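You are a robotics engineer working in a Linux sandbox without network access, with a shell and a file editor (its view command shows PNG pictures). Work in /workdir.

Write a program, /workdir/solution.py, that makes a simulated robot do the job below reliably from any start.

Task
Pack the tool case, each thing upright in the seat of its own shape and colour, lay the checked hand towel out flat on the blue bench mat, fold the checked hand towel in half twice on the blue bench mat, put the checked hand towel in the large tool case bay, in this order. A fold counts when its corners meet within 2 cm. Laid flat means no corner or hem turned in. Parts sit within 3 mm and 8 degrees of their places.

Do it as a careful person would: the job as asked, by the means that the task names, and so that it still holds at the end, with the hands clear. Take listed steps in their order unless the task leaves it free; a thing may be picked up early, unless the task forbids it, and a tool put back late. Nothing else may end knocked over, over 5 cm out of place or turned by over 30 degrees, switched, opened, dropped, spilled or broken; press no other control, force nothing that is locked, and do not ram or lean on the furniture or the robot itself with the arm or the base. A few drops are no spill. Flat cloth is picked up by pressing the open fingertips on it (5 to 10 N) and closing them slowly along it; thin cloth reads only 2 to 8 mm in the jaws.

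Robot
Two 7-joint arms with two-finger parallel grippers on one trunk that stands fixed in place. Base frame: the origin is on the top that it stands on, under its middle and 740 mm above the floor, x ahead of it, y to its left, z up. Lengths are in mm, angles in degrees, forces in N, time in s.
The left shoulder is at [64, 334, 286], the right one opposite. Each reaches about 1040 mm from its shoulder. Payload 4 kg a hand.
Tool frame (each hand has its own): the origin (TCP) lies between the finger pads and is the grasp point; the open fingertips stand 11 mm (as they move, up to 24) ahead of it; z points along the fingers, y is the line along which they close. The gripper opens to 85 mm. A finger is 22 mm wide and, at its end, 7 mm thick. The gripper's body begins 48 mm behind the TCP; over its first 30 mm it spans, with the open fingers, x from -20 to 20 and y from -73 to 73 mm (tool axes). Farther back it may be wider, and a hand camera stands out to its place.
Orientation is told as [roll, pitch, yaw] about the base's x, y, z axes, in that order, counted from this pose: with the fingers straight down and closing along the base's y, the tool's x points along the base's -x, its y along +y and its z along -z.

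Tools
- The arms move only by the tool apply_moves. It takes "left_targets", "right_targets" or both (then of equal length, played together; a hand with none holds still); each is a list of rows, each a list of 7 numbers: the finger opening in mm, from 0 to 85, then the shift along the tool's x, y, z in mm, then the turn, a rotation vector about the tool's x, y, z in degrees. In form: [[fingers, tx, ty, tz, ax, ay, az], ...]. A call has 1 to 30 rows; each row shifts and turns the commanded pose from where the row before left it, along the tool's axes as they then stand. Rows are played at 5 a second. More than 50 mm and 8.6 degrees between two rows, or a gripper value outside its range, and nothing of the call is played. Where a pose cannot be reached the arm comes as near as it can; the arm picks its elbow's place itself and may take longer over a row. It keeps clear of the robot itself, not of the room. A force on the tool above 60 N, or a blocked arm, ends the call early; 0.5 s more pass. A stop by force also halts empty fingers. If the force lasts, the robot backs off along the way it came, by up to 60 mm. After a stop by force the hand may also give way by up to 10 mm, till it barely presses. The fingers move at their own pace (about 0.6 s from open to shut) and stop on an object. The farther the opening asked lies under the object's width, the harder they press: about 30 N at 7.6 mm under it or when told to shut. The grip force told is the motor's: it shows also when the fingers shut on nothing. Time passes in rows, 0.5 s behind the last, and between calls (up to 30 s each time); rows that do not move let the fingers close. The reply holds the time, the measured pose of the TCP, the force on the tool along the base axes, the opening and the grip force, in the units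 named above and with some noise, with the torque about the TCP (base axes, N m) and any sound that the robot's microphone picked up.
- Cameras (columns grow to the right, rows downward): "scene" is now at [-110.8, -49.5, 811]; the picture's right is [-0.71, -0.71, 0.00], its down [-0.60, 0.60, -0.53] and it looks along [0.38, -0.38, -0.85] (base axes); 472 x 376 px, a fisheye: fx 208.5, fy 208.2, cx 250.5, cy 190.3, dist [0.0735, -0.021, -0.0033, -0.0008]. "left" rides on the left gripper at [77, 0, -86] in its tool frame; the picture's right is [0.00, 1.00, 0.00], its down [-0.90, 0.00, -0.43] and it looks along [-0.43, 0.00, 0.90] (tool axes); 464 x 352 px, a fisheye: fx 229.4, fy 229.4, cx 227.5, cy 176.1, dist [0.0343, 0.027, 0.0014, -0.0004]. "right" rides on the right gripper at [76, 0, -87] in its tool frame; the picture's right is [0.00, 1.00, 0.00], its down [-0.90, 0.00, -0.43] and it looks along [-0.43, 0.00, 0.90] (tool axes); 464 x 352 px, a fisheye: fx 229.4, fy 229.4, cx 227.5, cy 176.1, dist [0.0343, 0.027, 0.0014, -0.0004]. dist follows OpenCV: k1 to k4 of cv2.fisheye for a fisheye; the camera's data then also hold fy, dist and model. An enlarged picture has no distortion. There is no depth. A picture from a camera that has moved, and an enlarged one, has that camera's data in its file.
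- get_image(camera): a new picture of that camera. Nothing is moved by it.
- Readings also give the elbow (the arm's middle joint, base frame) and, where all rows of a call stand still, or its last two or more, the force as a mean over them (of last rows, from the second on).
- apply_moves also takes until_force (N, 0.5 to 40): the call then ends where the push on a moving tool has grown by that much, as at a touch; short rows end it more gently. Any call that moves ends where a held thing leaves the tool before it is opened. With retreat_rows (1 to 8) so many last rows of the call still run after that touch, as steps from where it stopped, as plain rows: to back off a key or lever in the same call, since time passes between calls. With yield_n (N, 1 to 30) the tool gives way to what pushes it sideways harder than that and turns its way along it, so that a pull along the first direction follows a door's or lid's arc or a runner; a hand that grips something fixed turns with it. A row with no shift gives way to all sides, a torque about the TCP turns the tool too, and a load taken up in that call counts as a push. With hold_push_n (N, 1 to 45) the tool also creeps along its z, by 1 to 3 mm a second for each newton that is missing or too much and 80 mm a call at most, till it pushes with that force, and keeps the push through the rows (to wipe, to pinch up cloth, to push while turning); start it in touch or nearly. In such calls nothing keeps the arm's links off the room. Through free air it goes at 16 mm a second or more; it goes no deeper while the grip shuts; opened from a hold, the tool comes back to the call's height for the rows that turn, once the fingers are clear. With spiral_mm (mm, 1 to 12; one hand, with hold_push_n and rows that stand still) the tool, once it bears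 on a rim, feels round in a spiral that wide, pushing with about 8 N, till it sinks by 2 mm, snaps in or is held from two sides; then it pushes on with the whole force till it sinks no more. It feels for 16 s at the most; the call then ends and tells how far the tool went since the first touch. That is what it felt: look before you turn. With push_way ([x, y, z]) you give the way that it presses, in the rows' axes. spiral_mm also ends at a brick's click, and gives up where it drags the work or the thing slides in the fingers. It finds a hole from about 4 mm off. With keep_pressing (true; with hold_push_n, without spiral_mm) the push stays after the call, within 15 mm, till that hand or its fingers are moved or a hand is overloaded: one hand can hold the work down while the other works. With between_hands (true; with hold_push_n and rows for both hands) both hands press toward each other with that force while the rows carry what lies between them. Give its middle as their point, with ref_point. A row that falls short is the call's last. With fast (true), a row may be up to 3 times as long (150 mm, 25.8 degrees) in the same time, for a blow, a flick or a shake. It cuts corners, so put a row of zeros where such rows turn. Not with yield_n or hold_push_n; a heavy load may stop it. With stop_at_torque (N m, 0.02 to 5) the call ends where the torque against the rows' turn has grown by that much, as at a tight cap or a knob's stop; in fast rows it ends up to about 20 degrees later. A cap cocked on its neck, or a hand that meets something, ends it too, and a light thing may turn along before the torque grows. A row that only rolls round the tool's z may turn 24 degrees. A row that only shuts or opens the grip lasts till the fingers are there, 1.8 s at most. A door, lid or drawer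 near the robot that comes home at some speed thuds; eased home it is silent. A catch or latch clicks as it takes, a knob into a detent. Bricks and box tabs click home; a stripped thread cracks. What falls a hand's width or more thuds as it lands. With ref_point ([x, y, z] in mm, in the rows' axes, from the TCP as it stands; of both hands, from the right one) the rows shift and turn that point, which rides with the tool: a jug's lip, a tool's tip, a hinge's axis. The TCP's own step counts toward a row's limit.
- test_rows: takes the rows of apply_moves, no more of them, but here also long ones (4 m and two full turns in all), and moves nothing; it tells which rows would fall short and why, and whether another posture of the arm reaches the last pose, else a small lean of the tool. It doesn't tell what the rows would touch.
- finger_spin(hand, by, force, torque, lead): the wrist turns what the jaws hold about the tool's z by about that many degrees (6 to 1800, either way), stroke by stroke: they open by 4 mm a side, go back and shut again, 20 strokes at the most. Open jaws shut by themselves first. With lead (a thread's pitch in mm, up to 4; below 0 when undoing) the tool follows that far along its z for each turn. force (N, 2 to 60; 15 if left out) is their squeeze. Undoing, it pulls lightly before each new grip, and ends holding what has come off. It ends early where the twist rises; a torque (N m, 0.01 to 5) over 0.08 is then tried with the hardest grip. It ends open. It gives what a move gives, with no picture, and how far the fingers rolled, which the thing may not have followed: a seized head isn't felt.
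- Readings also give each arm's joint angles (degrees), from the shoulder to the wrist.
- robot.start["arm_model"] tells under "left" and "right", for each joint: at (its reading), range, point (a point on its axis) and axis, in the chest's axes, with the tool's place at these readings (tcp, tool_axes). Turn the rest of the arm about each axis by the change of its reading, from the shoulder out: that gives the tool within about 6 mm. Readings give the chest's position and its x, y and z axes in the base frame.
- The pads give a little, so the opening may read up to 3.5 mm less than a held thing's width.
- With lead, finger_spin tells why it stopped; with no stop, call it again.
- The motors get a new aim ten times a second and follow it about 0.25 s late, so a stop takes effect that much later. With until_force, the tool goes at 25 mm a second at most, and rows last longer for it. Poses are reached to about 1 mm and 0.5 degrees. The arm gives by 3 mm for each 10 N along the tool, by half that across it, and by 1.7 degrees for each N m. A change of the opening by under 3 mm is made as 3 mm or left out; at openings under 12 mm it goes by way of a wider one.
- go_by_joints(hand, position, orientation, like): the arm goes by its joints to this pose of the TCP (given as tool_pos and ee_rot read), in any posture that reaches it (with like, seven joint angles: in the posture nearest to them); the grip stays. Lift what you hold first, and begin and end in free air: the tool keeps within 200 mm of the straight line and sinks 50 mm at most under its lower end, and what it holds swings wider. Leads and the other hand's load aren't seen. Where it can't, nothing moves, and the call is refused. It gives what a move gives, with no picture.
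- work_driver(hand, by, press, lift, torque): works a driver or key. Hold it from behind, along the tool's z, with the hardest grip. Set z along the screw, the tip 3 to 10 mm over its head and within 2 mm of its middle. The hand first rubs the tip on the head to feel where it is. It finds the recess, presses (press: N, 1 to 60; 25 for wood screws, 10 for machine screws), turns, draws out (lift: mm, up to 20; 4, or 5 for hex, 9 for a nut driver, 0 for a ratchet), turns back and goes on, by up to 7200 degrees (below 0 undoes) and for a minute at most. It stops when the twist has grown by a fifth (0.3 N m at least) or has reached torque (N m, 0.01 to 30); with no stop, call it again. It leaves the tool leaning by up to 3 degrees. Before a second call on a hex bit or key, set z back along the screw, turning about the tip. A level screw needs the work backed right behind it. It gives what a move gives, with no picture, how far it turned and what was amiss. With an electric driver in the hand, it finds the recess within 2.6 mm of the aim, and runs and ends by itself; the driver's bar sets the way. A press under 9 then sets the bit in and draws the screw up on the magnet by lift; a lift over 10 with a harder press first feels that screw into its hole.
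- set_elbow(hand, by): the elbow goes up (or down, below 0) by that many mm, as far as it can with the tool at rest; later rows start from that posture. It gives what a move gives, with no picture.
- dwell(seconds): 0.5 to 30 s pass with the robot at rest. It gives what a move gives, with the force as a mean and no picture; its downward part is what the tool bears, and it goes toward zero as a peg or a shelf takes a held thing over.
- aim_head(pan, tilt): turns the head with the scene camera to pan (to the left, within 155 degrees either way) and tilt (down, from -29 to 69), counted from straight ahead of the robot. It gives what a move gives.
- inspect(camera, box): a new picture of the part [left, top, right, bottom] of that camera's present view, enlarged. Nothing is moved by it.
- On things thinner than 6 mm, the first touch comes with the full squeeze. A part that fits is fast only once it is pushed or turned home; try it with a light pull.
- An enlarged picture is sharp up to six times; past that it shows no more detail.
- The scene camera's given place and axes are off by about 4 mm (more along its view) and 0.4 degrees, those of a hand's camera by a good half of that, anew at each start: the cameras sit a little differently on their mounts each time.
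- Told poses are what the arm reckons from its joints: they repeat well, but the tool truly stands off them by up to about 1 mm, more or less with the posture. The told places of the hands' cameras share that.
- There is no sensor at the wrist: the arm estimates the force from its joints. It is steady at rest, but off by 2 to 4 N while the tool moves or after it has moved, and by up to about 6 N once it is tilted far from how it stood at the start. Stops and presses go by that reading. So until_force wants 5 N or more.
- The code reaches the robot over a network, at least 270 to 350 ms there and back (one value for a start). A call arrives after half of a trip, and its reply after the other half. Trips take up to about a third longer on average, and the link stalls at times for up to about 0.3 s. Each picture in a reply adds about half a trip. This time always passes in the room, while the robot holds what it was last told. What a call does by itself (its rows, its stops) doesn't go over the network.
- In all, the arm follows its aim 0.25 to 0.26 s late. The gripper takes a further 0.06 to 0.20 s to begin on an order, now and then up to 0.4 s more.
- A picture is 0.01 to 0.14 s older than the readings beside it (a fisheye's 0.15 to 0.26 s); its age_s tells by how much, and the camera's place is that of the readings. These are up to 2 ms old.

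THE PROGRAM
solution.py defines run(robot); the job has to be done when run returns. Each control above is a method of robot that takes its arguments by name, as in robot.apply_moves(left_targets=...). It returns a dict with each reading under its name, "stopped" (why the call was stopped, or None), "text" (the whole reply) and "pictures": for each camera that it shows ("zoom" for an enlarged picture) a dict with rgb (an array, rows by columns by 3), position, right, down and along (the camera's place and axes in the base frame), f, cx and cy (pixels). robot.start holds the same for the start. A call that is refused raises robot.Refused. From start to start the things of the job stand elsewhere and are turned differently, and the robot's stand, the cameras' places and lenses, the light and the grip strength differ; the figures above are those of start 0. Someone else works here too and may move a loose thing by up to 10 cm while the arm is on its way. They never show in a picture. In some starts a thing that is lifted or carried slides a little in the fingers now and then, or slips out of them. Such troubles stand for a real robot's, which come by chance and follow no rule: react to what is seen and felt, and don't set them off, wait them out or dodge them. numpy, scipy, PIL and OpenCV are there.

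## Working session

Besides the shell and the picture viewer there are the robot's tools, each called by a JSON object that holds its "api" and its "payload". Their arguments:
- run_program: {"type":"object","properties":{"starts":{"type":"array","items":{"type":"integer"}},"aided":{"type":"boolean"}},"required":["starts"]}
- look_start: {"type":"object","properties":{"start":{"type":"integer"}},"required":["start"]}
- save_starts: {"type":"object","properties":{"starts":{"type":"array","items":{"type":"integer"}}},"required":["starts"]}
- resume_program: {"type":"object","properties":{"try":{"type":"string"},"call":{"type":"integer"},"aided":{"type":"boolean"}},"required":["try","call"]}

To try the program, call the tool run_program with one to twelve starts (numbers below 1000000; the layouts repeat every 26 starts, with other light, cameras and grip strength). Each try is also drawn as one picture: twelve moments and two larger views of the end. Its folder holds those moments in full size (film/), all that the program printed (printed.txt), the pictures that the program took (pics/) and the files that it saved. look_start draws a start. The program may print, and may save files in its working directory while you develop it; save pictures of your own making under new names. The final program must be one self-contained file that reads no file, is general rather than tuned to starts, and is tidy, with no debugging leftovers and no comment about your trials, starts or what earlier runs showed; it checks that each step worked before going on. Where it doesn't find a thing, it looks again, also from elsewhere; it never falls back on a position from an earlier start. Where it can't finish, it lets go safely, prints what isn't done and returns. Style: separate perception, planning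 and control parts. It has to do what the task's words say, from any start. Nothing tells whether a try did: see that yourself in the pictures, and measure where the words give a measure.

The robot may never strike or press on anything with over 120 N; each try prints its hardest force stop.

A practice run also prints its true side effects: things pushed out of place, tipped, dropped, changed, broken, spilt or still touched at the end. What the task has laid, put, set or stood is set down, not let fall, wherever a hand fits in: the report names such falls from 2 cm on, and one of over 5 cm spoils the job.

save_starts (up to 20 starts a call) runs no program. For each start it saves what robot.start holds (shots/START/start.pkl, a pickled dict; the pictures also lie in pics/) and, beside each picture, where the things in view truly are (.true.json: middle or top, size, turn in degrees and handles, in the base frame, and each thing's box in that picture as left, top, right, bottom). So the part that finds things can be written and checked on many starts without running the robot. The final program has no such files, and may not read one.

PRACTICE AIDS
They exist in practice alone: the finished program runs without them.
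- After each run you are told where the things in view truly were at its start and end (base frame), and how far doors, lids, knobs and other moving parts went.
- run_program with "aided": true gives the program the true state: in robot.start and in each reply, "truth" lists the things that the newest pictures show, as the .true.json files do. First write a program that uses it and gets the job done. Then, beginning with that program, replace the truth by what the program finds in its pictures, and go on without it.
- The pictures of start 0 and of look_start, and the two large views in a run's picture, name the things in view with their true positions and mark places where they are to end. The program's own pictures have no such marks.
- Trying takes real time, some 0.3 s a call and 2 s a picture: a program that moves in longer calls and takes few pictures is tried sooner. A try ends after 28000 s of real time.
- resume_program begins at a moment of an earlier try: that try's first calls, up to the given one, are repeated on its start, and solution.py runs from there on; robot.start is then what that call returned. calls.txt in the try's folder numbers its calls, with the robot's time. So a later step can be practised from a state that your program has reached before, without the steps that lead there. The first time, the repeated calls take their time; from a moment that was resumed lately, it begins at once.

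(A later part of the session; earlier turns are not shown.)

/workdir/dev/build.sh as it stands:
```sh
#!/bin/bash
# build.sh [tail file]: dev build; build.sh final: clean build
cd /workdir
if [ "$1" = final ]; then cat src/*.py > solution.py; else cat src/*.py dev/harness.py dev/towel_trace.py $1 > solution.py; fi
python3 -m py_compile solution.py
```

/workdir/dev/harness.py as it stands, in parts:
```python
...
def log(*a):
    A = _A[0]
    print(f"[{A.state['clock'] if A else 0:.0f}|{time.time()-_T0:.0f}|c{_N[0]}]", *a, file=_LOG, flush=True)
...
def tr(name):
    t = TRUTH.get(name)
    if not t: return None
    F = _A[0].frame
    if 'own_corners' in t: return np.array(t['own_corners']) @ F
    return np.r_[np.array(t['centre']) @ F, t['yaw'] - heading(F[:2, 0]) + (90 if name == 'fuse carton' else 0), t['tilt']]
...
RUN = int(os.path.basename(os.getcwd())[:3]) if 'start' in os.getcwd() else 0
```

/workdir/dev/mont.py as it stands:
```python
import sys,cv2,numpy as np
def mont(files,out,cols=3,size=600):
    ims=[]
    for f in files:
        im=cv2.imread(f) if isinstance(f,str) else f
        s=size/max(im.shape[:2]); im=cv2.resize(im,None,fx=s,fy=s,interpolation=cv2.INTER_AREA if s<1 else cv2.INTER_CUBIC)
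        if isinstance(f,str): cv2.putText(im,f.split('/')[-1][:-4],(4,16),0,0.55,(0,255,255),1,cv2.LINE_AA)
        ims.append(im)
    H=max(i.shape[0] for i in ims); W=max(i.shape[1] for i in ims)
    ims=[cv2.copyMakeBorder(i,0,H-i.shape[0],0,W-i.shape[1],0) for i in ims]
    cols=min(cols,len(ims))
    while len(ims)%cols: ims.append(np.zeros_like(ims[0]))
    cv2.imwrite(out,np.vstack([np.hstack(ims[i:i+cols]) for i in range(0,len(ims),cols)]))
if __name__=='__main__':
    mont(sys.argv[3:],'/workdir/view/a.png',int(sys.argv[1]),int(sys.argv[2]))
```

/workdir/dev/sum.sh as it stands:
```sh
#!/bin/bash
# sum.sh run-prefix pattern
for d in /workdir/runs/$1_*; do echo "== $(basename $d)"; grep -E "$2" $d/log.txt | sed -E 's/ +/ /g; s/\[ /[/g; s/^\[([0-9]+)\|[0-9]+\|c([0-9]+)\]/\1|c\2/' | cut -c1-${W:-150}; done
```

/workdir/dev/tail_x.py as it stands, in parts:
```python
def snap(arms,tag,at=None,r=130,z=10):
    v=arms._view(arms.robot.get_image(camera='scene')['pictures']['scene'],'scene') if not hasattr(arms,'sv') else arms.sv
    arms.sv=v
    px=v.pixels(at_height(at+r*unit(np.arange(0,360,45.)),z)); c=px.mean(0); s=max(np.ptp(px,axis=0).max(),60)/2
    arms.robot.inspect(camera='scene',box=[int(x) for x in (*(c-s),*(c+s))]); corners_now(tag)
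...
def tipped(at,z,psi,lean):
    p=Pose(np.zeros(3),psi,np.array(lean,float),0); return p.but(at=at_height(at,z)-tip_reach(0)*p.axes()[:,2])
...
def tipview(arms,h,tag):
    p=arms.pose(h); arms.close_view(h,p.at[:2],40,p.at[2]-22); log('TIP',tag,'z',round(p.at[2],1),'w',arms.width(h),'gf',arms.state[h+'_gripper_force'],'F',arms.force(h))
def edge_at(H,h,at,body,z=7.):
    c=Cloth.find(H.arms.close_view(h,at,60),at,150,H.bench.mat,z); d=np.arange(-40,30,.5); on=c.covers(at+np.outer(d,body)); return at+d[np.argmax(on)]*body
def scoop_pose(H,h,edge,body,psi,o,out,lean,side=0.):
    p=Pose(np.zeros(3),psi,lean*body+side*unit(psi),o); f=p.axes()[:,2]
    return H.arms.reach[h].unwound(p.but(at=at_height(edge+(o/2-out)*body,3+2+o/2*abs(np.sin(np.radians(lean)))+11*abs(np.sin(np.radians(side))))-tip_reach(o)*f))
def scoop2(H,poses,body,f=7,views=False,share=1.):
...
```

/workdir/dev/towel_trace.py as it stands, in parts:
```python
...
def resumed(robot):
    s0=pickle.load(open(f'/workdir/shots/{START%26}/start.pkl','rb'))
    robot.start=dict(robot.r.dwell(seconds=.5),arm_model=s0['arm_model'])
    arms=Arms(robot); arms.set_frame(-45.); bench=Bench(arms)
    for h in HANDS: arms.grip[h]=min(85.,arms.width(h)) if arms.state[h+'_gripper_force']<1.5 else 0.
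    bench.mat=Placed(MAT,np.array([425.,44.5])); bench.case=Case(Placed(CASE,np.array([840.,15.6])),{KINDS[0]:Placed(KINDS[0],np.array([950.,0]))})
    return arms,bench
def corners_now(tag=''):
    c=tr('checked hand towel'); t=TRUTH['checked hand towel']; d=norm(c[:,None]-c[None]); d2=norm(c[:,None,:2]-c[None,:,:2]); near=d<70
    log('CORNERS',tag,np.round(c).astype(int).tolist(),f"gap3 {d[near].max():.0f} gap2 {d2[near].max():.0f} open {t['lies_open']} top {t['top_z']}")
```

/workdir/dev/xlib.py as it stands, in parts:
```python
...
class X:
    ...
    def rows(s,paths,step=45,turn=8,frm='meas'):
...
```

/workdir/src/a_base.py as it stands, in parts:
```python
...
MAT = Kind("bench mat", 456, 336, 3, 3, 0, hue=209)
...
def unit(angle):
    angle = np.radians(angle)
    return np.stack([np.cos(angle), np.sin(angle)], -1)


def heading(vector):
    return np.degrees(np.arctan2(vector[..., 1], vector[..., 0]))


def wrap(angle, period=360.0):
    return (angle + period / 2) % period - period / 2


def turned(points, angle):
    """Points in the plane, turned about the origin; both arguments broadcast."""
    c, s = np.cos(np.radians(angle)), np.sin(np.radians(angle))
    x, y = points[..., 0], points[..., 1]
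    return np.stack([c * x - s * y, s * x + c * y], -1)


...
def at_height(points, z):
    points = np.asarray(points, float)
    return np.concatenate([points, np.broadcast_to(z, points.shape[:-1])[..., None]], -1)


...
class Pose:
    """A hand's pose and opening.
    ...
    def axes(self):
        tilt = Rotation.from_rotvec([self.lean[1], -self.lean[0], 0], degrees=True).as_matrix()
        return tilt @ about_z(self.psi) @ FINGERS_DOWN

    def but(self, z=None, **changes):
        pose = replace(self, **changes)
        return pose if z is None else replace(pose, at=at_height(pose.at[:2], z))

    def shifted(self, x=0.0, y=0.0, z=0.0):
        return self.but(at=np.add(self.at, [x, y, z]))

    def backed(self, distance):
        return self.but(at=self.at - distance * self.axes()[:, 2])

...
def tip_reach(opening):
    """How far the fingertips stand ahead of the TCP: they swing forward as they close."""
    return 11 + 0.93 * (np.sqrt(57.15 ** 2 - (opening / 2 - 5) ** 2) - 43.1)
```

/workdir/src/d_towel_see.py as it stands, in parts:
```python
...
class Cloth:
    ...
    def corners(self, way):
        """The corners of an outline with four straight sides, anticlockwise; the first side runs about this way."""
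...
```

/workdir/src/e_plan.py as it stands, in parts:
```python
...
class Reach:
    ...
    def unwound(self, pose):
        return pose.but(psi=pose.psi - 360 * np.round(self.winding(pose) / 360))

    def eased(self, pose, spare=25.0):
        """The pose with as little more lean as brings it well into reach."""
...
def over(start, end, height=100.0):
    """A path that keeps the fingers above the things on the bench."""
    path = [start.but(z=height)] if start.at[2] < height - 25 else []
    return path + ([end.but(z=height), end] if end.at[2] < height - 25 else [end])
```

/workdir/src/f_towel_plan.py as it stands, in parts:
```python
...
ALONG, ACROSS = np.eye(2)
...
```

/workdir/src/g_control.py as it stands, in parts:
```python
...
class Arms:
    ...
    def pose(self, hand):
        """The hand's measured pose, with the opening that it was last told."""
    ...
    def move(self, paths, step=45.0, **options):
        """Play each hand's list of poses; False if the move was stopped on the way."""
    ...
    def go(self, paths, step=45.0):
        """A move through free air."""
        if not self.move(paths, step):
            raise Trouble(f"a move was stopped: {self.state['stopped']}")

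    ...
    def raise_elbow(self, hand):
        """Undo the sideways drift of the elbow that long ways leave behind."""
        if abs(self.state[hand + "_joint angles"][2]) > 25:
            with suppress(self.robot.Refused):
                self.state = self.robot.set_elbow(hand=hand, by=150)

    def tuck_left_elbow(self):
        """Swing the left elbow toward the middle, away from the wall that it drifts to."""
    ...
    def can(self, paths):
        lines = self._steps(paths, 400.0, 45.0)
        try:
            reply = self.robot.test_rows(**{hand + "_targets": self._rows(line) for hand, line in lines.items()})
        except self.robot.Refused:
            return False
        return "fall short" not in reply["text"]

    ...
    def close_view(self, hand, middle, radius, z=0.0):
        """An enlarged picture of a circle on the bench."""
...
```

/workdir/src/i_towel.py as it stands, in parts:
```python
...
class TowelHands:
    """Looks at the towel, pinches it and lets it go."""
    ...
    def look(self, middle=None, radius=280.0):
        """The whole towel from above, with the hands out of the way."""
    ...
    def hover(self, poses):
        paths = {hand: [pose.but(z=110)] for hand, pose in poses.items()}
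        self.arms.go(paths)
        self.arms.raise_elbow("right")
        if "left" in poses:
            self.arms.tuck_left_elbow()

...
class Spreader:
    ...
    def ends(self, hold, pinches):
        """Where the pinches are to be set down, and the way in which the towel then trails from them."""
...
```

View /workdir/view/a.png

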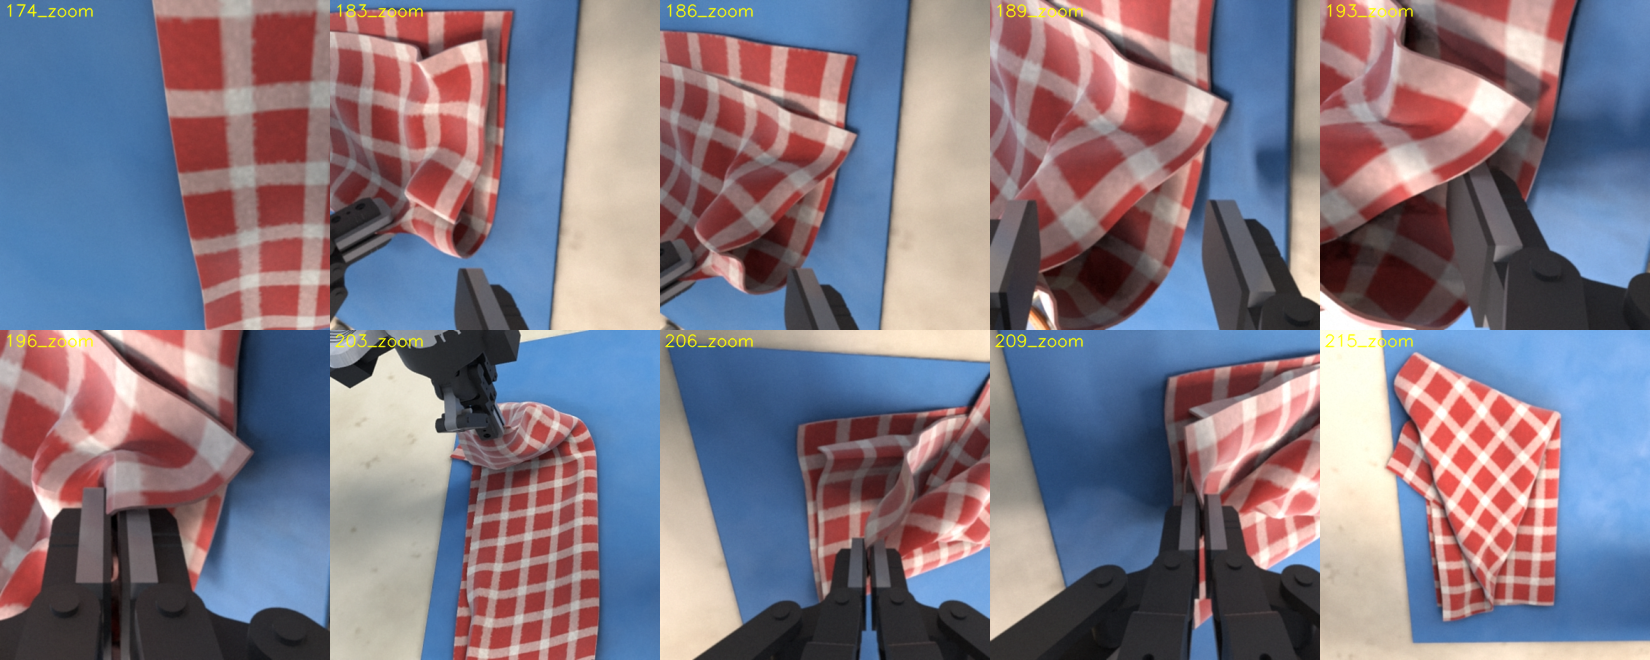

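```bash
cd /workdir && for r in 040 043 044; do W=150 dev/sum.sh $r 'OFFS|CORNERS|PINCHED'; done;  W=150 dev/sum.sh 025 'CORNERS|PINCHED'; for r in 022 023 024 026 027 028; do W=130 dev/sum.sh $r 'CORNERS'|head -4; done
```

```text
== 040_start2
225|c10 PINCHED 5.5
227|c13 CORNERS 45 [[607, 175, 12], [610, 178, 4], [251, 169, 12], [258, 156, 6]] gap3 16 gap2 15 open 0.45 top 63.0
230|c15 CORNERS up [[429, 129, 5], [449, 122, 4], [400, 105, 4], [412, 97, 8]] gap3 52 gap2 52 open 0.09 top 221.0
238|c18 CORNERS down [[401, 93, 7], [400, 77, 4], [370, 86, 5], [373, 92, 17]] gap3 33 gap2 32 open 0.23 top 37.0
247|c23 CORNERS fold2 [[400, 93, 7], [400, 77, 4], [370, 86, 4], [372, 92, 15]] gap3 33 gap2 31 open 0.24 top 37.0
== 043_start2
218|c10 PINCHED 7.2
225|c15 CORNERS ridge [[602, 177, 11], [606, 179, 4], [250, 165, 11], [259, 153, 6]] gap3 16 gap2 15 open 0.46 top 46.0
229|c17 PINCHED 3.5
231|c19 CORNERS clamped [[591, 182, 9], [595, 185, 4], [259, 170, 10], [273, 157, 6]] gap3 19 gap2 19 open 0.43 top 49.0
237|c22 CORNERS fold2 up [[598, 163, 41], [603, 168, 36], [565, 179, 13], [572, 176, 34]] gap3 46 gap2 40 open 0.07 top 227.0
237|c22 OFFS fold2 up t [-9, -4, 8, 5] r [-14, -19, 20, 13] z [41, 36, 13, 34] gap 46 top 227.0 [585. 171.]
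243|c24 CORNERS fold2 down [[607, 44, 4], [609, 57, 8], [581, 93, 11], [592, 83, 4]] gap3 56 gap2 56 open 0.25 top 42.0
243|c24 OFFS fold2 down t [-25, -12, 24, 13] r [-10, -12, 16, 5] z [4, 8, 11, 4] gap 56 top 42.0 [597. 69.]
251|c30 OFFS fold2 t [-27, -12, 24, 14] r [-10, -12, 16, 5] z [4, 8, 11, 4] gap 57 top 27.0 [597. 69.]
262|c36 PINCHED 5.2
269|c38 CORNERS bay up [[835, 118, 19], [847, 119, 42], [815, 132, 38], [819, 126, 59]] gap3 44 gap2 35 open 0.09 top 217.0
269|c38 OFFS bay up t [-5, -5, 8, 2] r [-6, -18, 14, 10] z [19, 42, 38, 59] gap 44 top 217.0 [829. 124.]
275|c40 CORNERS bay down [[835, 120, 6], [841, 84, 13], [811, 111, 14], [809, 93, 16]] gap3 40 gap2 40 open 0.24 top 41.0
275|c40 OFFS bay down t [18, -18, 9, -9] r [-11, -17, 13, 15] z [6, 13, 14, 16] gap 40 top 41.0 [824. 102.]
282|c45 OFFS bay t [17, -17, 8, -7] r [-11, -17, 13, 14] z [6, 13, 14, 16] gap 39 top 39.0 [824. 103.]
== 044_start2
218|c10 PINCHED 2.0
226|c15 CORNERS ridge [[602, 175, 10], [607, 178, 4], [248, 162, 12], [257, 150, 6]] gap3 16 gap2 15 open 0.47 top 44.0
230|c17 PINCHED 2.8
231|c19 CORNERS clamped [[590, 180, 10], [600, 178, 4], [248, 162, 10], [267, 153, 7]] gap3 21 gap2 21 open 0.44 top 44.0
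237|c22 CORNERS fold2 up [[588, 159, 26], [576, 165, 11], [538, 197, 10], [561, 179, 20]] gap3 65 gap2 63 open 0.07 top 224.0
237|c22 OFFS fold2 up t [-16, -10, 22, 4] r [-22, -10, 27, 5] z [26, 11, 10, 20] gap 65 top 224.0 [566. 175.]
244|c24 CORNERS fold2 down [[591, 76, 4], [578, 105, 9], [561, 134, 14], [586, 100, 4]] gap3 66 gap2 65 open 0.25 top 48.0
244|c24 OFFS fold2 down t [-28, 1, 30, -4] r [-12, 1, 18, -7] z [4, 9, 14, 4] gap 66 top 48.0 [579. 104.]
251|c29 OFFS fold2 t [-27, 2, 30, -5] r [-12, 1, 18, -8] z [4, 9, 14, 4] gap 66 top 40.0 [579. 104.]
260|c34 PINCHED 2.0
267|c36 CORNERS bay up [[795, 117, 9], [671, 76, 4], [662, 167, 1], [782, 113, 8]] gap3 14 gap2 14 open 0.14 top 212.0
267|c36 OFFS bay up t [-1, -42, 49, -5] r [-68, 57, 66, -54] z [9, 4, 1, 8] gap 143 top 212.0 [728. 118.]
273|c38 CORNERS bay down [[811, 124, 6], [674, 86, 7], [745, 156, 1], [796, 134, 6]] gap3 56 gap2 56 open 0.26 top 60.0
273|c38 OFFS bay down t [-1, -39, 31, 9] r [-55, 83, 12, -40] z [6, 7, 1, 6] gap 142 top 60.0 [756. 125.]
280|c43 OFFS bay t [-1, -39, 31, 9] r [-55, 82, 12, -39] z [6, 7, 1, 6] gap 142 top 60.0 [757. 125.]
== 025_start2
155|c6 CORNERS flat [[612, 202, 4], [614, -67, 15], [233, -63, 5], [217, 180, 4]] gap3 0 gap2 0 open 0.97 top 20.0
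166|c13 CORNERS fold1 pinched [[617, 184, 4], [591, -76, 32], [239, -82, 5], [222, 167, 4]] gap3 0 gap2 0 open 0.91 top 32.0
171|c15 CORNERS fold1 over [[611, 190, 4], [590, 180, 24], [221, 135, 9], [223, 170, 4]] gap3 35 gap2 35 open 0.47 top 24.0
184|c21 CORNERS fold1 [[614, 220, 4], [593, 232, 29], [230, 193, 9], [223, 237, 1]] gap3 45 gap2 44 open 0.48 top 29.0
192|c26 CORNERS fold2 pinched [[614, 219, 4], [592, 231, 29], [229, 192, 14], [223, 235, 1]] gap3 45 gap2 44 open 0.47 top 30.0
198|c28 CORNERS fold2 over [[624, 219, 4], [614, 243, 7], [583, 239, 18], [576, 226, 39]] gap3 60 gap2 49 open 0.28 top 39.0
207|c33 CORNERS fold2 [[624, 219, 4], [615, 242, 1], [583, 240, 9], [583, 237, 23]] gap3 48 gap2 45 open 0.28 top 24.0
== 022_start2
== 023_start2
155|c6 CORNERS flat [[612, 202, 4], [614, -67, 15], [233, -63, 5], [217, 180, 4]] gap3 0 gap2 0 open 0.97 top 20.0
166|c12 CORNERS fold1 pinched [[616, 186, 4], [599, -69, 4], [238, -82, 6], [221, 168, 4]] gap3 0 gap2 0 open 0.91 top 27.0
== 024_start2
155|c6 CORNERS flat [[612, 202, 4], [614, -67, 15], [233, -63, 5], [217, 180, 4]] gap3 0 gap2 0 open 0.97 top 20.0
167|c13 CORNERS fold1 pinched [[615, 187, 4], [597, -71, 6], [238, -83, 6], [221, 167, 4]] gap3 0 gap2 0 open 0.92 top 28.0
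175|c17 CORNERS fold1 over [[614, 192, 9], [600, 176, 29], [223, 140, 12], [222, 167, 4]] gap3 29 gap2 27 open 0.47 top 29.0
== 026_start2
157|c7 CORNERS flat [[612, 202, 4], [614, -67, 15], [233, -63, 5], [217, 180, 4]] gap3 0 gap2 0 open 0.97 top 20.0
174|c14 CORNERS fold1 pinched [[611, 185, 4], [617, -48, 16], [228, -68, 4], [220, 162, 4]] gap3 0 gap2 0 open 0.88 top 21.0
178|c16 CORNERS fold1 up [[614, 162, 19], [616, 146, 21], [227, 180, 29], [272, 189, 19]] gap3 47 gap2 46 open 0.16 top 155.0
== 027_start2
157|c7 CORNERS flat [[612, 202, 4], [614, -67, 15], [233, -63, 5], [217, 180, 4]] gap3 0 gap2 0 open 0.97 top 20.0
177|c15 CORNERS fold1 up [[631, 178, 24], [571, 153, 23], [245, 173, 7], [240, 173, 5]] gap3 65 gap2 65 open 0.16 top 149.0
== 028_start2
157|c7 CORNERS flat [[612, 202, 4], [614, -67, 15], [233, -63, 5], [217, 180, 4]] gap3 0 gap2 0 open 0.97 top 20.0
175|c15 CORNERS fold1 up [[617, 65, 4], [612, 25, 272], [236, 23, 255], [234, 6, 16]] gap3 0 gap2 0 open 0.2 top 272.0
180|c18 CORNERS fold1 mid [[616, 67, 4], [614, 185, 120], [236, 184, 103], [225, 25, 5]] gap3 0 gap2 0 open 0.59 top 120.0
```

```bash
cd /workdir && cat >> dev/xfold.py <<'E'
def unscoop2(H,hands,outward,o,press=4):
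    arms=H.arms; rows={}
    for h in hands:
        p=arms.pose(h)
        rows[h]=[p]*4+[p.shifted(*(outward*(g-4)/2)).but(grip=g) for g in np.linspace(14,o,6)]+[p.shifted(*(outward*(o-4)/2)).but(grip=o)]
    arms.move(rows,hold_push_n=press)
    arms.go({h:[arms.pose(h).shifted(z=30),arms.pose(h).backed(90)] for h in hands},25.)
def efold2(H,hands,ends,body,L,o,tag):
    """hands hold; ends: where the edge points under each hand are to lie"""
    arms=H.arms; held={h:arms.pose(h) for h in hands}; hang=L-(o-4); mid=np.mean(list(ends.values()),0); w=turned(body,90)
    def P(h,s,z):
        p=held[h].but(grip=0,lean=(held[h].lean@w)*w); return arms.reach[h].eased(p.but(at=at_height(ends[h]+s*body,MAT.height+z+11*abs(np.sin(np.radians(p.lean@w))))-tip_reach(0)*p.axes()[:,2]),12)
    arms.go({h:[held[h].shifted(z=15),held[h].shifted(*(body*hang*.3),hang*.65),P(h,40,hang+25),P(h,-10,hang+15)] for h in hands},25.)
    snap(arms,tag+' up',mid,230,200)
    arms.go({h:[P(h,L/2+15,hang-L/2-5)] for h in hands},20.)
    arms.close_view('right',mid+60*body,130); corners_now(tag+' mid')
    t=tr('checked hand towel'); free=t[np.argsort(t[:,2])[:2],:2].mean(0); up=t[np.argsort(t[:,2])[2:],:2].mean(0)
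    sh=((free-mid)@body)*body+np.clip((free-up)@w,-25,25)*w; ends={h:e+sh for h,e in ends.items()}; log('ends',ends)
    arms.go({h:[P(h,L/4+25,L/4-15),P(h,o-10,14)] for h in hands},15.)
    arms.close_view('right',mid+sh+30*body,90); corners_now(tag+' down')
    unscoop2(H,hands,-body,o)
    c=H.look(mid+L/4*body,140); corners_now(tag); return c
E
cat > dev/x1.py <<'E'
def dev(robot):
    arms,bench=resumed(robot); H=TowelHands(bench); k=RUN%2; h='right'; o=58
    c=H.look(np.array([425.,120]),210); q=c.corners(ALONG); log(q); t=unit(heading(q[1]-q[0])); w=turned(t,90); ps=heading(w)+180
    if k:
        at=(q[1]+q[2])/2; body=-t
        H.hover({h:scoop_pose(H,h,at,body,ps,o,5,4)}); at=edge_at(H,h,at,body)
        scoop2(H,{h:scoop_pose(H,h,at,body,ps,o,5,4)},body,10); tipview(arms,h,'shut')
        efold2(H,[h],{h:np.array([540.,100])},body,393,o,'fold2')
    else:
        body=t; at={'right':q[0]+14*w,'left':q[3]-22*w}; side={'right':0,'left':28}
        S=lambda h: scoop_pose(H,h,at[h],body,ps,o,5,4,side[h])
        arms.go({h:over(arms.pose(h),S(h).backed(80))}); arms.raise_elbow(h); arms.go({'left':[S('left').backed(130)]}); arms.tuck_left_elbow(); arms.go({'left':[S('left').backed(80)]})
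        for g in at: at[g]=edge_at(H,g,at[g],body)
        scoop2(H,{g:S(g) for g in at},body,10); tipview(arms,h,'shut'); tipview(arms,'left','shut')
        efold2(H,list(at),{g:a+[70,-10] for g,a in at.items()},body,393,o,'fold2')
E
cat dev/xfold.py dev/x1.py > dev/tail_x.py && dev/build.sh dev/tail_x.py
```

```text
(no output)
```

{"api": "resume_program", "payload": {"try": "034_start2", "call": 125, "aided": true}}

```text
start 2: the program ran to its end; ended at 252 s after 32 calls; force stops 0; side effects: none; picture: runs/053_start2/film.png
truly, at the start (base frame, mm): solder reel middle [227.0, -470.0, 15.0], turned -146.0 degrees; signal finder middle [272.0, -550.0, 17.0], turned 72.0 degrees; flux tin middle [182.0, -400.0, 11.0], turned -103.0 degrees; aerial splitter middle [335.0, -629.0, 14.0], turned -76.0 degrees; fuse carton middle [445.0, -650.0, 12.0], turned -127.0 degrees; tape roll middle [431.0, -732.0, 10.0], turned -99.0 degrees; meter battery middle [526.0, -777.0, 9.0], turned -133.0 degrees; power adaptor middle [566.0, -833.0, 23.0], turned -47.0 degrees; checked hand towel middle [669.0, -272.0, 19.0], its own corners [[649.0, -323.0, 1.0], [561.0, -227.0, 2.0], [594.0, -211.0, 1.0], [771.0, -286.0, 1.0]], 21% lying open; blue bench mat top [332.0, -269.0, 3.0], turned -45.0 degrees; large tool case bay top [552.0, -530.0, 5.0], turned -45.0 degrees
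truly, at the end (base frame, mm): solder reel middle [227.0, -470.0, 15.0], turned -146.0 degrees; signal finder middle [272.0, -550.0, 17.0], turned 72.0 degrees; flux tin middle [182.0, -400.0, 11.0], turned -103.0 degrees; aerial splitter middle [335.0, -629.0, 14.0], turned -76.0 degrees; fuse carton middle [445.0, -650.0, 12.0], turned -127.0 degrees; tape roll middle [431.0, -732.0, 10.0], turned -99.0 degrees; checked hand towel middle [398.0, -273.0, 11.0], its own corners [[474.0, -264.0, 15.0], [472.0, -259.0, 13.0], [464.0, -251.0, 4.0], [470.0, -269.0, 7.0]], 22% lying open; blue bench mat top [332.0, -269.0, 3.0], turned -45.0 degrees; large tool case bay top [552.0, -530.0, 5.0], turned -45.0 degrees
```

{"api": "resume_program", "payload": {"try": "034_start2", "call": 125, "aided": true}}

```text
start 2: the program ran to its end; ended at 270 s after 42 calls; force stops 0; side effects: none; picture: runs/054_start2/film.png
truly, at the start (base frame, mm): solder reel middle [227.0, -470.0, 15.0], turned -146.0 degrees; signal finder middle [272.0, -550.0, 17.0], turned 72.0 degrees; flux tin middle [182.0, -400.0, 11.0], turned -103.0 degrees; aerial splitter middle [335.0, -629.0, 14.0], turned -76.0 degrees; fuse carton middle [445.0, -650.0, 12.0], turned -127.0 degrees; tape roll middle [431.0, -732.0, 10.0], turned -99.0 degrees; meter battery middle [526.0, -777.0, 9.0], turned -133.0 degrees; power adaptor middle [566.0, -833.0, 23.0], turned -47.0 degrees; checked hand towel middle [669.0, -272.0, 19.0], its own corners [[649.0, -323.0, 1.0], [561.0, -227.0, 2.0], [594.0, -211.0, 1.0], [771.0, -286.0, 1.0]], 21% lying open; blue bench mat top [332.0, -269.0, 3.0], turned -45.0 degrees; large tool case bay top [552.0, -530.0, 5.0],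 turned -45.0 degrees
truly, at the end (base frame, mm): solder reel middle [227.0, -470.0, 15.0], turned -146.0 degrees; signal finder middle [272.0, -550.0, 17.0], turned 72.0 degrees; flux tin middle [182.0, -400.0, 11.0], turned -103.0 degrees; aerial splitter middle [335.0, -629.0, 14.0], turned -76.0 degrees; fuse carton middle [445.0, -650.0, 12.0], turned -127.0 degrees; tape roll middle [431.0, -732.0, 10.0], turned -99.0 degrees; power adaptor middle [566.0, -833.0, 23.0], turned -47.0 degrees; checked hand towel middle [362.0, -171.0, 9.0], its own corners [[376.0, -89.0, 4.0], [366.0, -85.0, 4.0], [376.0, -94.0, 11.0], [374.0, -96.0, 12.0]], 25% lying open; blue bench mat top [332.0, -269.0, 3.0], turned -45.0 degrees; large tool case bay top [552.0, -530.0, 5.0], turned -45.0 degrees
```

```bash
cd /workdir && for r in 053 054; do W=170 dev/sum.sh $r 'CORNERS|PINCHED|Error|Trouble|stopped|short'; done; python3 dev/mont.py 6 300 $(for r in 053 054; do ls runs/$r*/pics/*zoom.png | tail -6; done)
```

```text
== 053_start2
223|c14 PINCHED [3.2] [22.5]
230|c19 CORNERS fold2 up [[583, 158, 366], [581, 158, 360], [506, 151, 4], [520, 145, 6]] gap3 15 gap2 15 open 0.11 top 380.0
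236|c22 CORNERS fold2 mid [[356, 165, 157], [361, 158, 150], [506, 151, 4], [519, 143, 6]] gap3 15 gap2 15 open 0.28 top 170.0
241|c25 CORNERS fold2 down [[500, 142, 31], [495, 144, 19], [506, 151, 4], [519, 143, 6]] gap3 31 gap2 24 open 0.23 top 46.0
252|c31 CORNERS fold2 [[522, 148, 15], [517, 151, 13], [506, 151, 4], [523, 142, 7]] gap3 20 gap2 19 open 0.22 top 41.0
== 054_start2
227|c17 scoop2<<module> r [256.5 65.8 24.4 269.9 3.8 0.3 58. ] e[0.9 -0.2 2.3 -0.1] w58.5 gf0.1 F[0.3 -0.7 0.8] j[51, 32, -4, 141, 38, 10, -47] el28 stopped in row 5 (rig
235|c21 PINCHED [4.8, 8.5] [22.7, 21.4]
244|c28 CORNERS fold2 up [[320, 204, 6], [324, 199, 4], [294, 174, 354], [294, 173, 366]] gap3 12 gap2 6 open 0.09 top 379.0
250|c31 CORNERS fold2 mid [[334, 205, 6], [323, 200, 4], [516, 177, 144], [516, 175, 156]] gap3 12 gap2 12 open 0.29 top 169.0
255|c34 CORNERS fold2 down [[333, 204, 6], [323, 200, 4], [378, 202, 22], [378, 201, 34]] gap3 62 gap2 54 open 0.24 top 47.0
270|c41 CORNERS fold2 [[329, 203, 4], [319, 199, 4], [332, 199, 11], [332, 197, 12]] gap3 16 gap2 14 open 0.25 top 35.0
```

View /workdir/view/a.png

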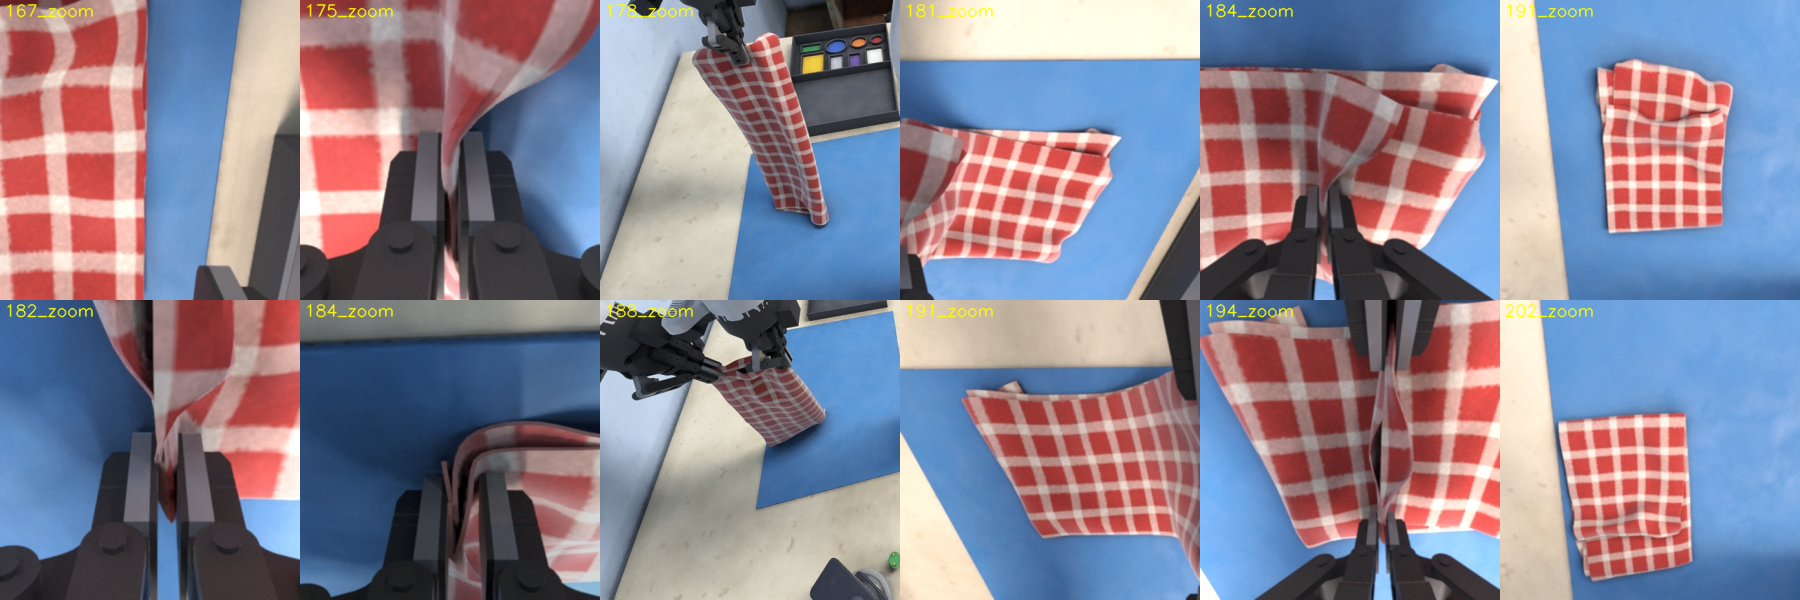

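```bash
cd /workdir && tail -3 runs/054_start2/calls.txt && cat >> dev/xfold.py <<'E'
def stow(H,h,body0,body1,far,L,o,tag,floor=5):
    """far: where the far side is to lie; L: length of the packet along body"""
    arms=H.arms; held=arms.pose(h); hang=L-(o-5); turn=wrap(heading(body1)-heading(body0))
    def P(s,z): return arms.reach[h].eased(tipped(far-s*body1,floor+z,held.psi+turn,np.zeros(2)),12)
    up=held.shifted(*(body0*hang*.6),hang+55).but(lean=np.zeros(2))
    arms.go({h:[held.shifted(z=12),held.shifted(*(body0*hang*.35),hang*.75),up]},20.); snap(arms,tag+' up',up.at[:2],130,90)
    arms.go({h:[P(8,hang+55),P(8,hang+12)]},25.); snap(arms,tag+' over',far,130,70)
    arms.go({h:[P(.55*hang+12,.55*hang),P(hang+6,12)]},12.); arms.close_view(h,far-hang*body1,110); corners_now(tag+' down')
    unscoop2(H,[h],-body1,o)
    c=H.look(far-L/2*body1,140); corners_now(tag); return c
E
cat > dev/x1.py <<'E'
def dev(robot):
    arms,bench=resumed(robot); H=TowelHands(bench); k=RUN%3; h='right'; o=[76,76,62][k]
    c=H.look(np.array([425.,130]),140); q=c.corners(ALONG); log(q); t=unit(heading(q[1]-q[0])); w=turned(t,90)
    if k==0: at,body,ps,b1,far,L=(q[2]+q[3])/2-25*t,-w,heading(t)+180,-ALONG,np.array([695.,15]),135
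    else: at,body,ps,b1,far,L=(q[0]+q[3])/2+8*w,t,heading(w)+180,-ACROSS,np.array([765.,-88]),196
    H.hover({h:scoop_pose(H,h,at,body,ps,o,5,6)}); at=edge_at(H,h,at,body)
    scoop2(H,{h:scoop_pose(H,h,at,body,ps,o,5,6)},body,10); tipview(arms,h,'shut')
    stow(H,h,body,b1,far,L,o,'bay')
E
cat dev/xfold.py dev/x1.py > dev/tail_x.py && dev/build.sh dev/tail_x.py
```

```text
165 268.3 s apply_moves
166 269.7 s dwell
167 270.0 s inspect
```

{"api": "resume_program", "payload": {"try": "054_start2", "call": 167, "aided": true}}

```text
start 2: the program ran to its end; ended at 322 s after 31 calls; force stops 0; side effects: none; picture: runs/055_start2/film.png
truly, at the start (base frame, mm): solder reel middle [227.0, -470.0, 15.0], turned -146.0 degrees; signal finder middle [272.0, -550.0, 17.0], turned 72.0 degrees; flux tin middle [182.0, -400.0, 11.0], turned -103.0 degrees; aerial splitter middle [335.0, -629.0, 14.0], turned -76.0 degrees; fuse carton middle [445.0, -650.0, 12.0], turned -127.0 degrees; tape roll middle [431.0, -732.0, 10.0], turned -99.0 degrees; meter battery middle [526.0, -777.0, 9.0], turned -133.0 degrees; power adaptor middle [566.0, -833.0, 23.0], turned -47.0 degrees; checked hand towel middle [669.0, -272.0, 19.0], its own corners [[649.0, -323.0, 1.0], [561.0, -227.0, 2.0], [594.0, -211.0, 1.0], [771.0, -286.0, 1.0]], 21% lying open; blue bench mat top [332.0, -269.0, 3.0], turned -45.0 degrees; large tool case bay top [552.0, -530.0, 5.0], turned -45.0 degrees
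truly, at the end (base frame, mm): solder reel middle [227.0, -470.0, 15.0], turned -146.0 degrees; signal finder middle [272.0, -550.0, 17.0], turned 72.0 degrees; flux tin middle [182.0, -400.0, 11.0], turned -103.0 degrees; aerial splitter middle [335.0, -629.0, 14.0], turned -76.0 degrees; fuse carton middle [445.0, -650.0, 12.0], turned -127.0 degrees; tape roll middle [431.0, -732.0, 10.0], turned -99.0 degrees; meter battery middle [526.0, -777.0, 9.0], turned -133.0 degrees; power adaptor middle [566.0, -833.0, 23.0], turned -47.0 degrees; checked hand towel middle [550.0, -526.0, 14.0], its own corners [[634.0, -553.0, 6.0], [630.0, -550.0, 6.0], [618.0, -553.0, 12.0], [625.0, -538.0, 26.0]], 21% lying open; blue bench mat top [332.0, -269.0, 3.0], turned -45.0 degrees; large tool case bay top [552.0, -530.0, 5.0], turned -45.0 degrees; tool case middle [605.0, -583.0, 18.0], turned -45.0 degrees
```

{"api": "resume_program", "payload": {"try": "054_start2", "call": 167, "aided": true}}

```text
start 2: the program ran to its end; ended at 319 s after 31 calls; force stops 0; side effects: none; picture: runs/056_start2/film.png
truly, at the start (base frame, mm): solder reel middle [227.0, -470.0, 15.0], turned -146.0 degrees; signal finder middle [272.0, -550.0, 17.0], turned 72.0 degrees; flux tin middle [182.0, -400.0, 11.0], turned -103.0 degrees; aerial splitter middle [335.0, -629.0, 14.0], turned -76.0 degrees; fuse carton middle [445.0, -650.0, 12.0], turned -127.0 degrees; tape roll middle [431.0, -732.0, 10.0], turned -99.0 degrees; meter battery middle [526.0, -777.0, 9.0], turned -133.0 degrees; power adaptor middle [566.0, -833.0, 23.0], turned -47.0 degrees; checked hand towel middle [669.0, -272.0, 19.0], its own corners [[649.0, -323.0, 1.0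], [561.0, -227.0, 2.0], [594.0, -211.0, 1.0], [771.0, -286.0, 1.0]], 21% lying open; blue bench mat top [332.0, -269.0, 3.0], turned -45.0 degrees; large tool case bay top [552.0, -530.0, 5.0], turned -45.0 degrees
truly, at the end (base frame, mm): solder reel middle [227.0, -470.0, 15.0], turned -146.0 degrees; signal finder middle [272.0, -550.0, 17.0], turned 72.0 degrees; flux tin middle [182.0, -400.0, 11.0], turned -103.0 degrees; aerial splitter middle [335.0, -629.0, 14.0], turned -76.0 degrees; fuse carton middle [445.0, -650.0, 12.0], turned -127.0 degrees; tape roll middle [431.0, -732.0, 10.0], turned -99.0 degrees; meter battery middle [526.0, -777.0, 9.0], turned -133.0 degrees; power adaptor middle [566.0, -833.0, 23.0], turned -47.0 degrees; checked hand towel middle [543.0, -526.0, 12.0], its own corners [[629.0, -549.0, 8.0], [614.0, -545.0, 6.0], [620.0, -550.0, 11.0], [619.0, -553.0, 13.0]], 23% lying open; blue bench mat top [332.0, -269.0, 3.0], turned -45.0 degrees; large tool case bay top [552.0, -530.0, 5.0], turned -45.0 degrees; tool case middle [605.0, -583.0, 18.0], turned -45.0 degrees
```

{"api": "resume_program", "payload": {"try": "054_start2", "call": 167, "aided": true}}

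```text
start 2: the program ran to its end; ended at 317 s after 31 calls; force stops 0; side effects: none; picture: runs/057_start2/film.png
truly, at the start (base frame, mm): solder reel middle [227.0, -470.0, 15.0], turned -146.0 degrees; signal finder middle [272.0, -550.0, 17.0], turned 72.0 degrees; flux tin middle [182.0, -400.0, 11.0], turned -103.0 degrees; aerial splitter middle [335.0, -629.0, 14.0], turned -76.0 degrees; fuse carton middle [445.0, -650.0, 12.0], turned -127.0 degrees; tape roll middle [431.0, -732.0, 10.0], turned -99.0 degrees; meter battery middle [526.0, -777.0, 9.0], turned -133.0 degrees; power adaptor middle [566.0, -833.0, 23.0], turned -47.0 degrees; checked hand towel middle [669.0, -272.0, 19.0], its own corners [[649.0, -323.0, 1.0], [561.0, -227.0, 2.0], [594.0, -211.0, 1.0], [771.0, -286.0, 1.0]], 21% lying open; blue bench mat top [332.0, -269.0, 3.0], turned -45.0 degrees; large tool case bay top [552.0, -530.0, 5.0], turned -45.0 degrees
truly, at the end (base frame, mm): solder reel middle [227.0, -470.0, 15.0], turned -146.0 degrees; signal finder middle [272.0, -550.0, 17.0], turned 72.0 degrees; flux tin middle [182.0, -400.0, 11.0], turned -103.0 degrees; aerial splitter middle [335.0, -629.0, 14.0], turned -76.0 degrees; fuse carton middle [445.0, -650.0, 12.0], turned -127.0 degrees; tape roll middle [431.0, -732.0, 10.0], turned -99.0 degrees; meter battery middle [526.0, -777.0, 9.0], turned -133.0 degrees; power adaptor middle [566.0, -833.0, 23.0], turned -47.0 degrees; checked hand towel middle [525.0, -524.0, 18.0], its own corners [[542.0, -492.0, 8.0], [541.0, -494.0, 6.0], [582.0, -547.0, 17.0], [585.0, -561.0, 17.0]], 23% lying open; blue bench mat top [332.0, -269.0, 3.0], turned -45.0 degrees; large tool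 case bay top [552.0, -530.0, 5.0], turned -45.0 degrees; tool case middle [605.0, -583.0, 18.0], turned -45.0 degrees
```

```bash
cd /workdir && for r in 055 056 057; do W=150 dev/sum.sh $r 'CORNERS|PINCHED|Error|Trouble|short'; done; python3 dev/mont.py 5 300 $(for r in 055 056 057; do ls runs/$r*/pics/*zoom.png | tail -5; done)
```

```text
== 055_start2
294|c14 PINCHED [10.8] [22.9]
299|c19 CORNERS bay up [[411, 210, 172], [414, 207, 168], [434, 209, 179], [436, 207, 207]] gap3 45 gap2 26 open 0.07 top 217.0
306|c21 CORNERS bay over [[835, -66, 138], [830, -66, 132], [829, -86, 145], [826, -89, 173]] gap3 47 gap2 25 open 0.07 top 180.0
312|c24 CORNERS bay down [[834, 57, 12], [830, 55, 6], [827, 35, 20], [823, 35, 49]] gap3 48 gap2 24 open 0.18 top 52.0
321|c30 CORNERS bay [[839, 57, 6], [834, 57, 6], [828, 46, 12], [822, 62, 26]] gap3 27 gap2 17 open 0.21 top 50.0
== 056_start2
291|c14 PINCHED [6.8] [13.4]
297|c19 CORNERS bay up [[390, 201, 175], [390, 192, 159], [416, 206, 195], [418, 207, 197]] gap3 50 gap2 32 open 0.07 top 230.0
302|c21 CORNERS bay over [[827, -56, 133], [817, -55, 118], [828, -81, 153], [828, -83, 155]] gap3 47 gap2 30 open 0.07 top 189.0
308|c24 CORNERS bay down [[833, 59, 8], [820, 49, 6], [828, 47, 17], [829, 48, 18]] gap3 16 gap2 16 open 0.21 top 50.0
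318|c30 CORNERS bay [[833, 57, 8], [820, 49, 6], [827, 49, 11], [829, 47, 13]] gap3 16 gap2 16 open 0.23 top 40.0
== 057_start2
292|c14 PINCHED [14.0] [22.9]
296|c19 CORNERS bay up [[344, 106, 104], [310, 157, 80], [339, 102, 140], [341, 103, 145]] gap3 66 gap2 61 open 0.13 top 160.0
301|c21 CORNERS bay over [[736, 30, 20], [735, 37, 20], [706, 24, 101], [707, 23, 105]] gap3 7 gap2 7 open 0.15 top 124.0
306|c24 CORNERS bay down [[733, 34, 8], [732, 33, 6], [767, 26, 37], [767, 25, 42]] gap3 51 gap2 36 open 0.19 top 60.0
316|c30 CORNERS bay [[731, 35, 8], [732, 33, 6], [798, 25, 17], [810, 17, 17]] gap3 69 gap2 68 open 0.23 top 51.0
```

View /workdir/view/a.png

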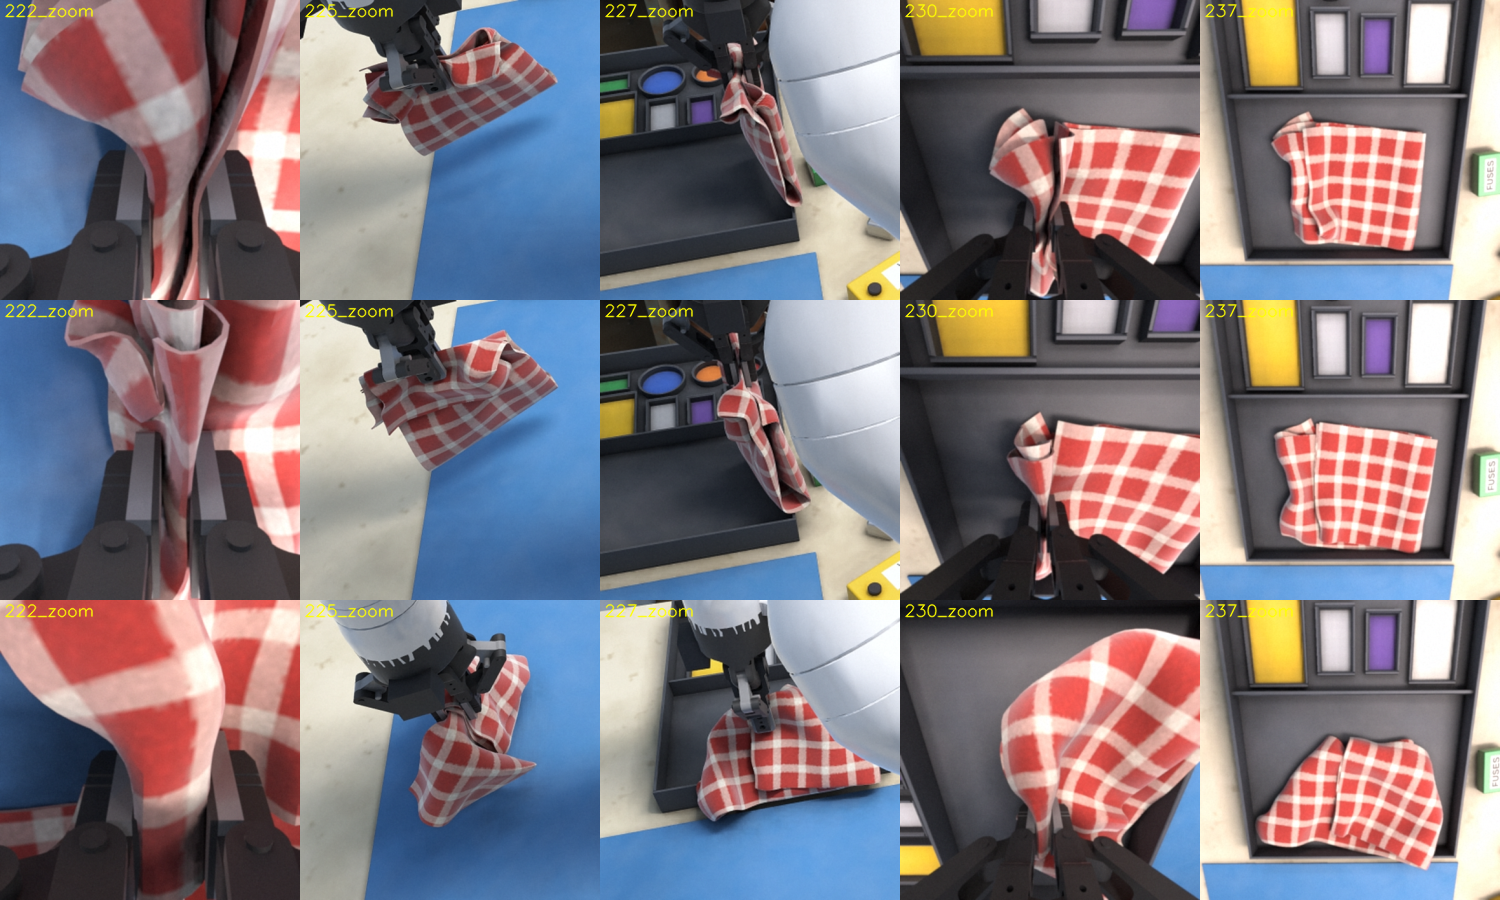

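```bash
cd /workdir && cat >> dev/xfold.py <<'E'
def side_view(H,at,psi,r=110,z=10):
    arms=H.arms; p=Pose(at_height(at,z)-190*np.r_[unit(psi)*np.sin(np.radians(48)),-np.cos(np.radians(48))],psi+180,38*unit(psi),85)
    p=arms.reach['right'].unwound(Pose(at_height(at-150*unit(psi),95),psi,30*unit(psi),85))
    if arms.can({'right':over(arms.pose('right'),p)}): arms.go({'right':over(arms.pose('right'),p)}); arms.close_view('right',at,r,z)
E
cat > dev/x1.py <<'E'
def dev(robot):
    arms,bench=resumed(robot); H=TowelHands(bench); k=RUN%3; h='right'; o=[48,62,76][k]
    c=H.look(np.array([425.,130]),140); q=c.corners(ALONG); log(q); t=unit(heading(q[1]-q[0])); w=turned(t,90)
    at,body,ps,b1,far,L=(q[1]+q[2])/2,-t,heading(w),-ACROSS,np.array([765.,-85]),196
    H.hover({h:scoop_pose(H,h,at,body,ps,o,6,7)}); at=edge_at(H,h,at,body)
    scoop2(H,{h:scoop_pose(H,h,at,body,ps,o,6,7)},body,10); tipview(arms,h,'shut'); corners_now('shut')
    stow(H,h,body,b1,far,L,o,'bay')
E
cat dev/xfold.py dev/x1.py > dev/tail_x.py && dev/build.sh dev/tail_x.py
```

```text
(no output)
```

{"api": "resume_program", "payload": {"try": "054_start2", "call": 167, "aided": true}}

```text
start 2: the program ran to its end; ended at 319 s after 31 calls; force stops 0; side effects: none; picture: runs/058_start2/film.png
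truly, at the start (base frame, mm): solder reel middle [227.0, -470.0, 15.0], turned -146.0 degrees; signal finder middle [272.0, -550.0, 17.0], turned 72.0 degrees; flux tin middle [182.0, -400.0, 11.0], turned -103.0 degrees; aerial splitter middle [335.0, -629.0, 14.0], turned -76.0 degrees; fuse carton middle [445.0, -650.0, 12.0], turned -127.0 degrees; tape roll middle [431.0, -732.0, 10.0], turned -99.0 degrees; meter battery middle [526.0, -777.0, 9.0], turned -133.0 degrees; power adaptor middle [566.0, -833.0, 23.0], turned -47.0 degrees; checked hand towel middle [669.0, -272.0, 19.0], its own corners [[649.0, -323.0, 1.0], [561.0, -227.0, 2.0], [594.0, -211.0, 1.0], [771.0, -286.0, 1.0]], 21% lying open; blue bench mat top [332.0, -269.0, 3.0], turned -45.0 degrees; large tool case bay top [552.0, -530.0, 5.0], turned -45.0 degrees
truly, at the end (base frame, mm): solder reel middle [227.0, -470.0, 15.0], turned -146.0 degrees; signal finder middle [272.0, -550.0, 17.0], turned 72.0 degrees; flux tin middle [182.0, -400.0, 11.0], turned -103.0 degrees; aerial splitter middle [335.0, -629.0, 14.0], turned -76.0 degrees; fuse carton middle [445.0, -650.0, 12.0], turned -127.0 degrees; tape roll middle [431.0, -732.0, 10.0], turned -99.0 degrees; meter battery middle [526.0, -777.0, 9.0], turned -133.0 degrees; power adaptor middle [566.0, -833.0, 23.0], turned -47.0 degrees; checked hand towel middle [523.0, -523.0, 22.0], its own corners [[462.0, -455.0, 23.0], [402.0, -492.0, 32.0], [463.0, -533.0, 42.0], [471.0, -519.0, 38.0]], 24% lying open; blue bench mat top [332.0, -269.0, 3.0], turned -45.0 degrees; large tool case bay top [552.0, -530.0, 5.0], turned -45.0 degrees; tool case middle [605.0, -583.0, 18.0], turned -45.0 degrees
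```

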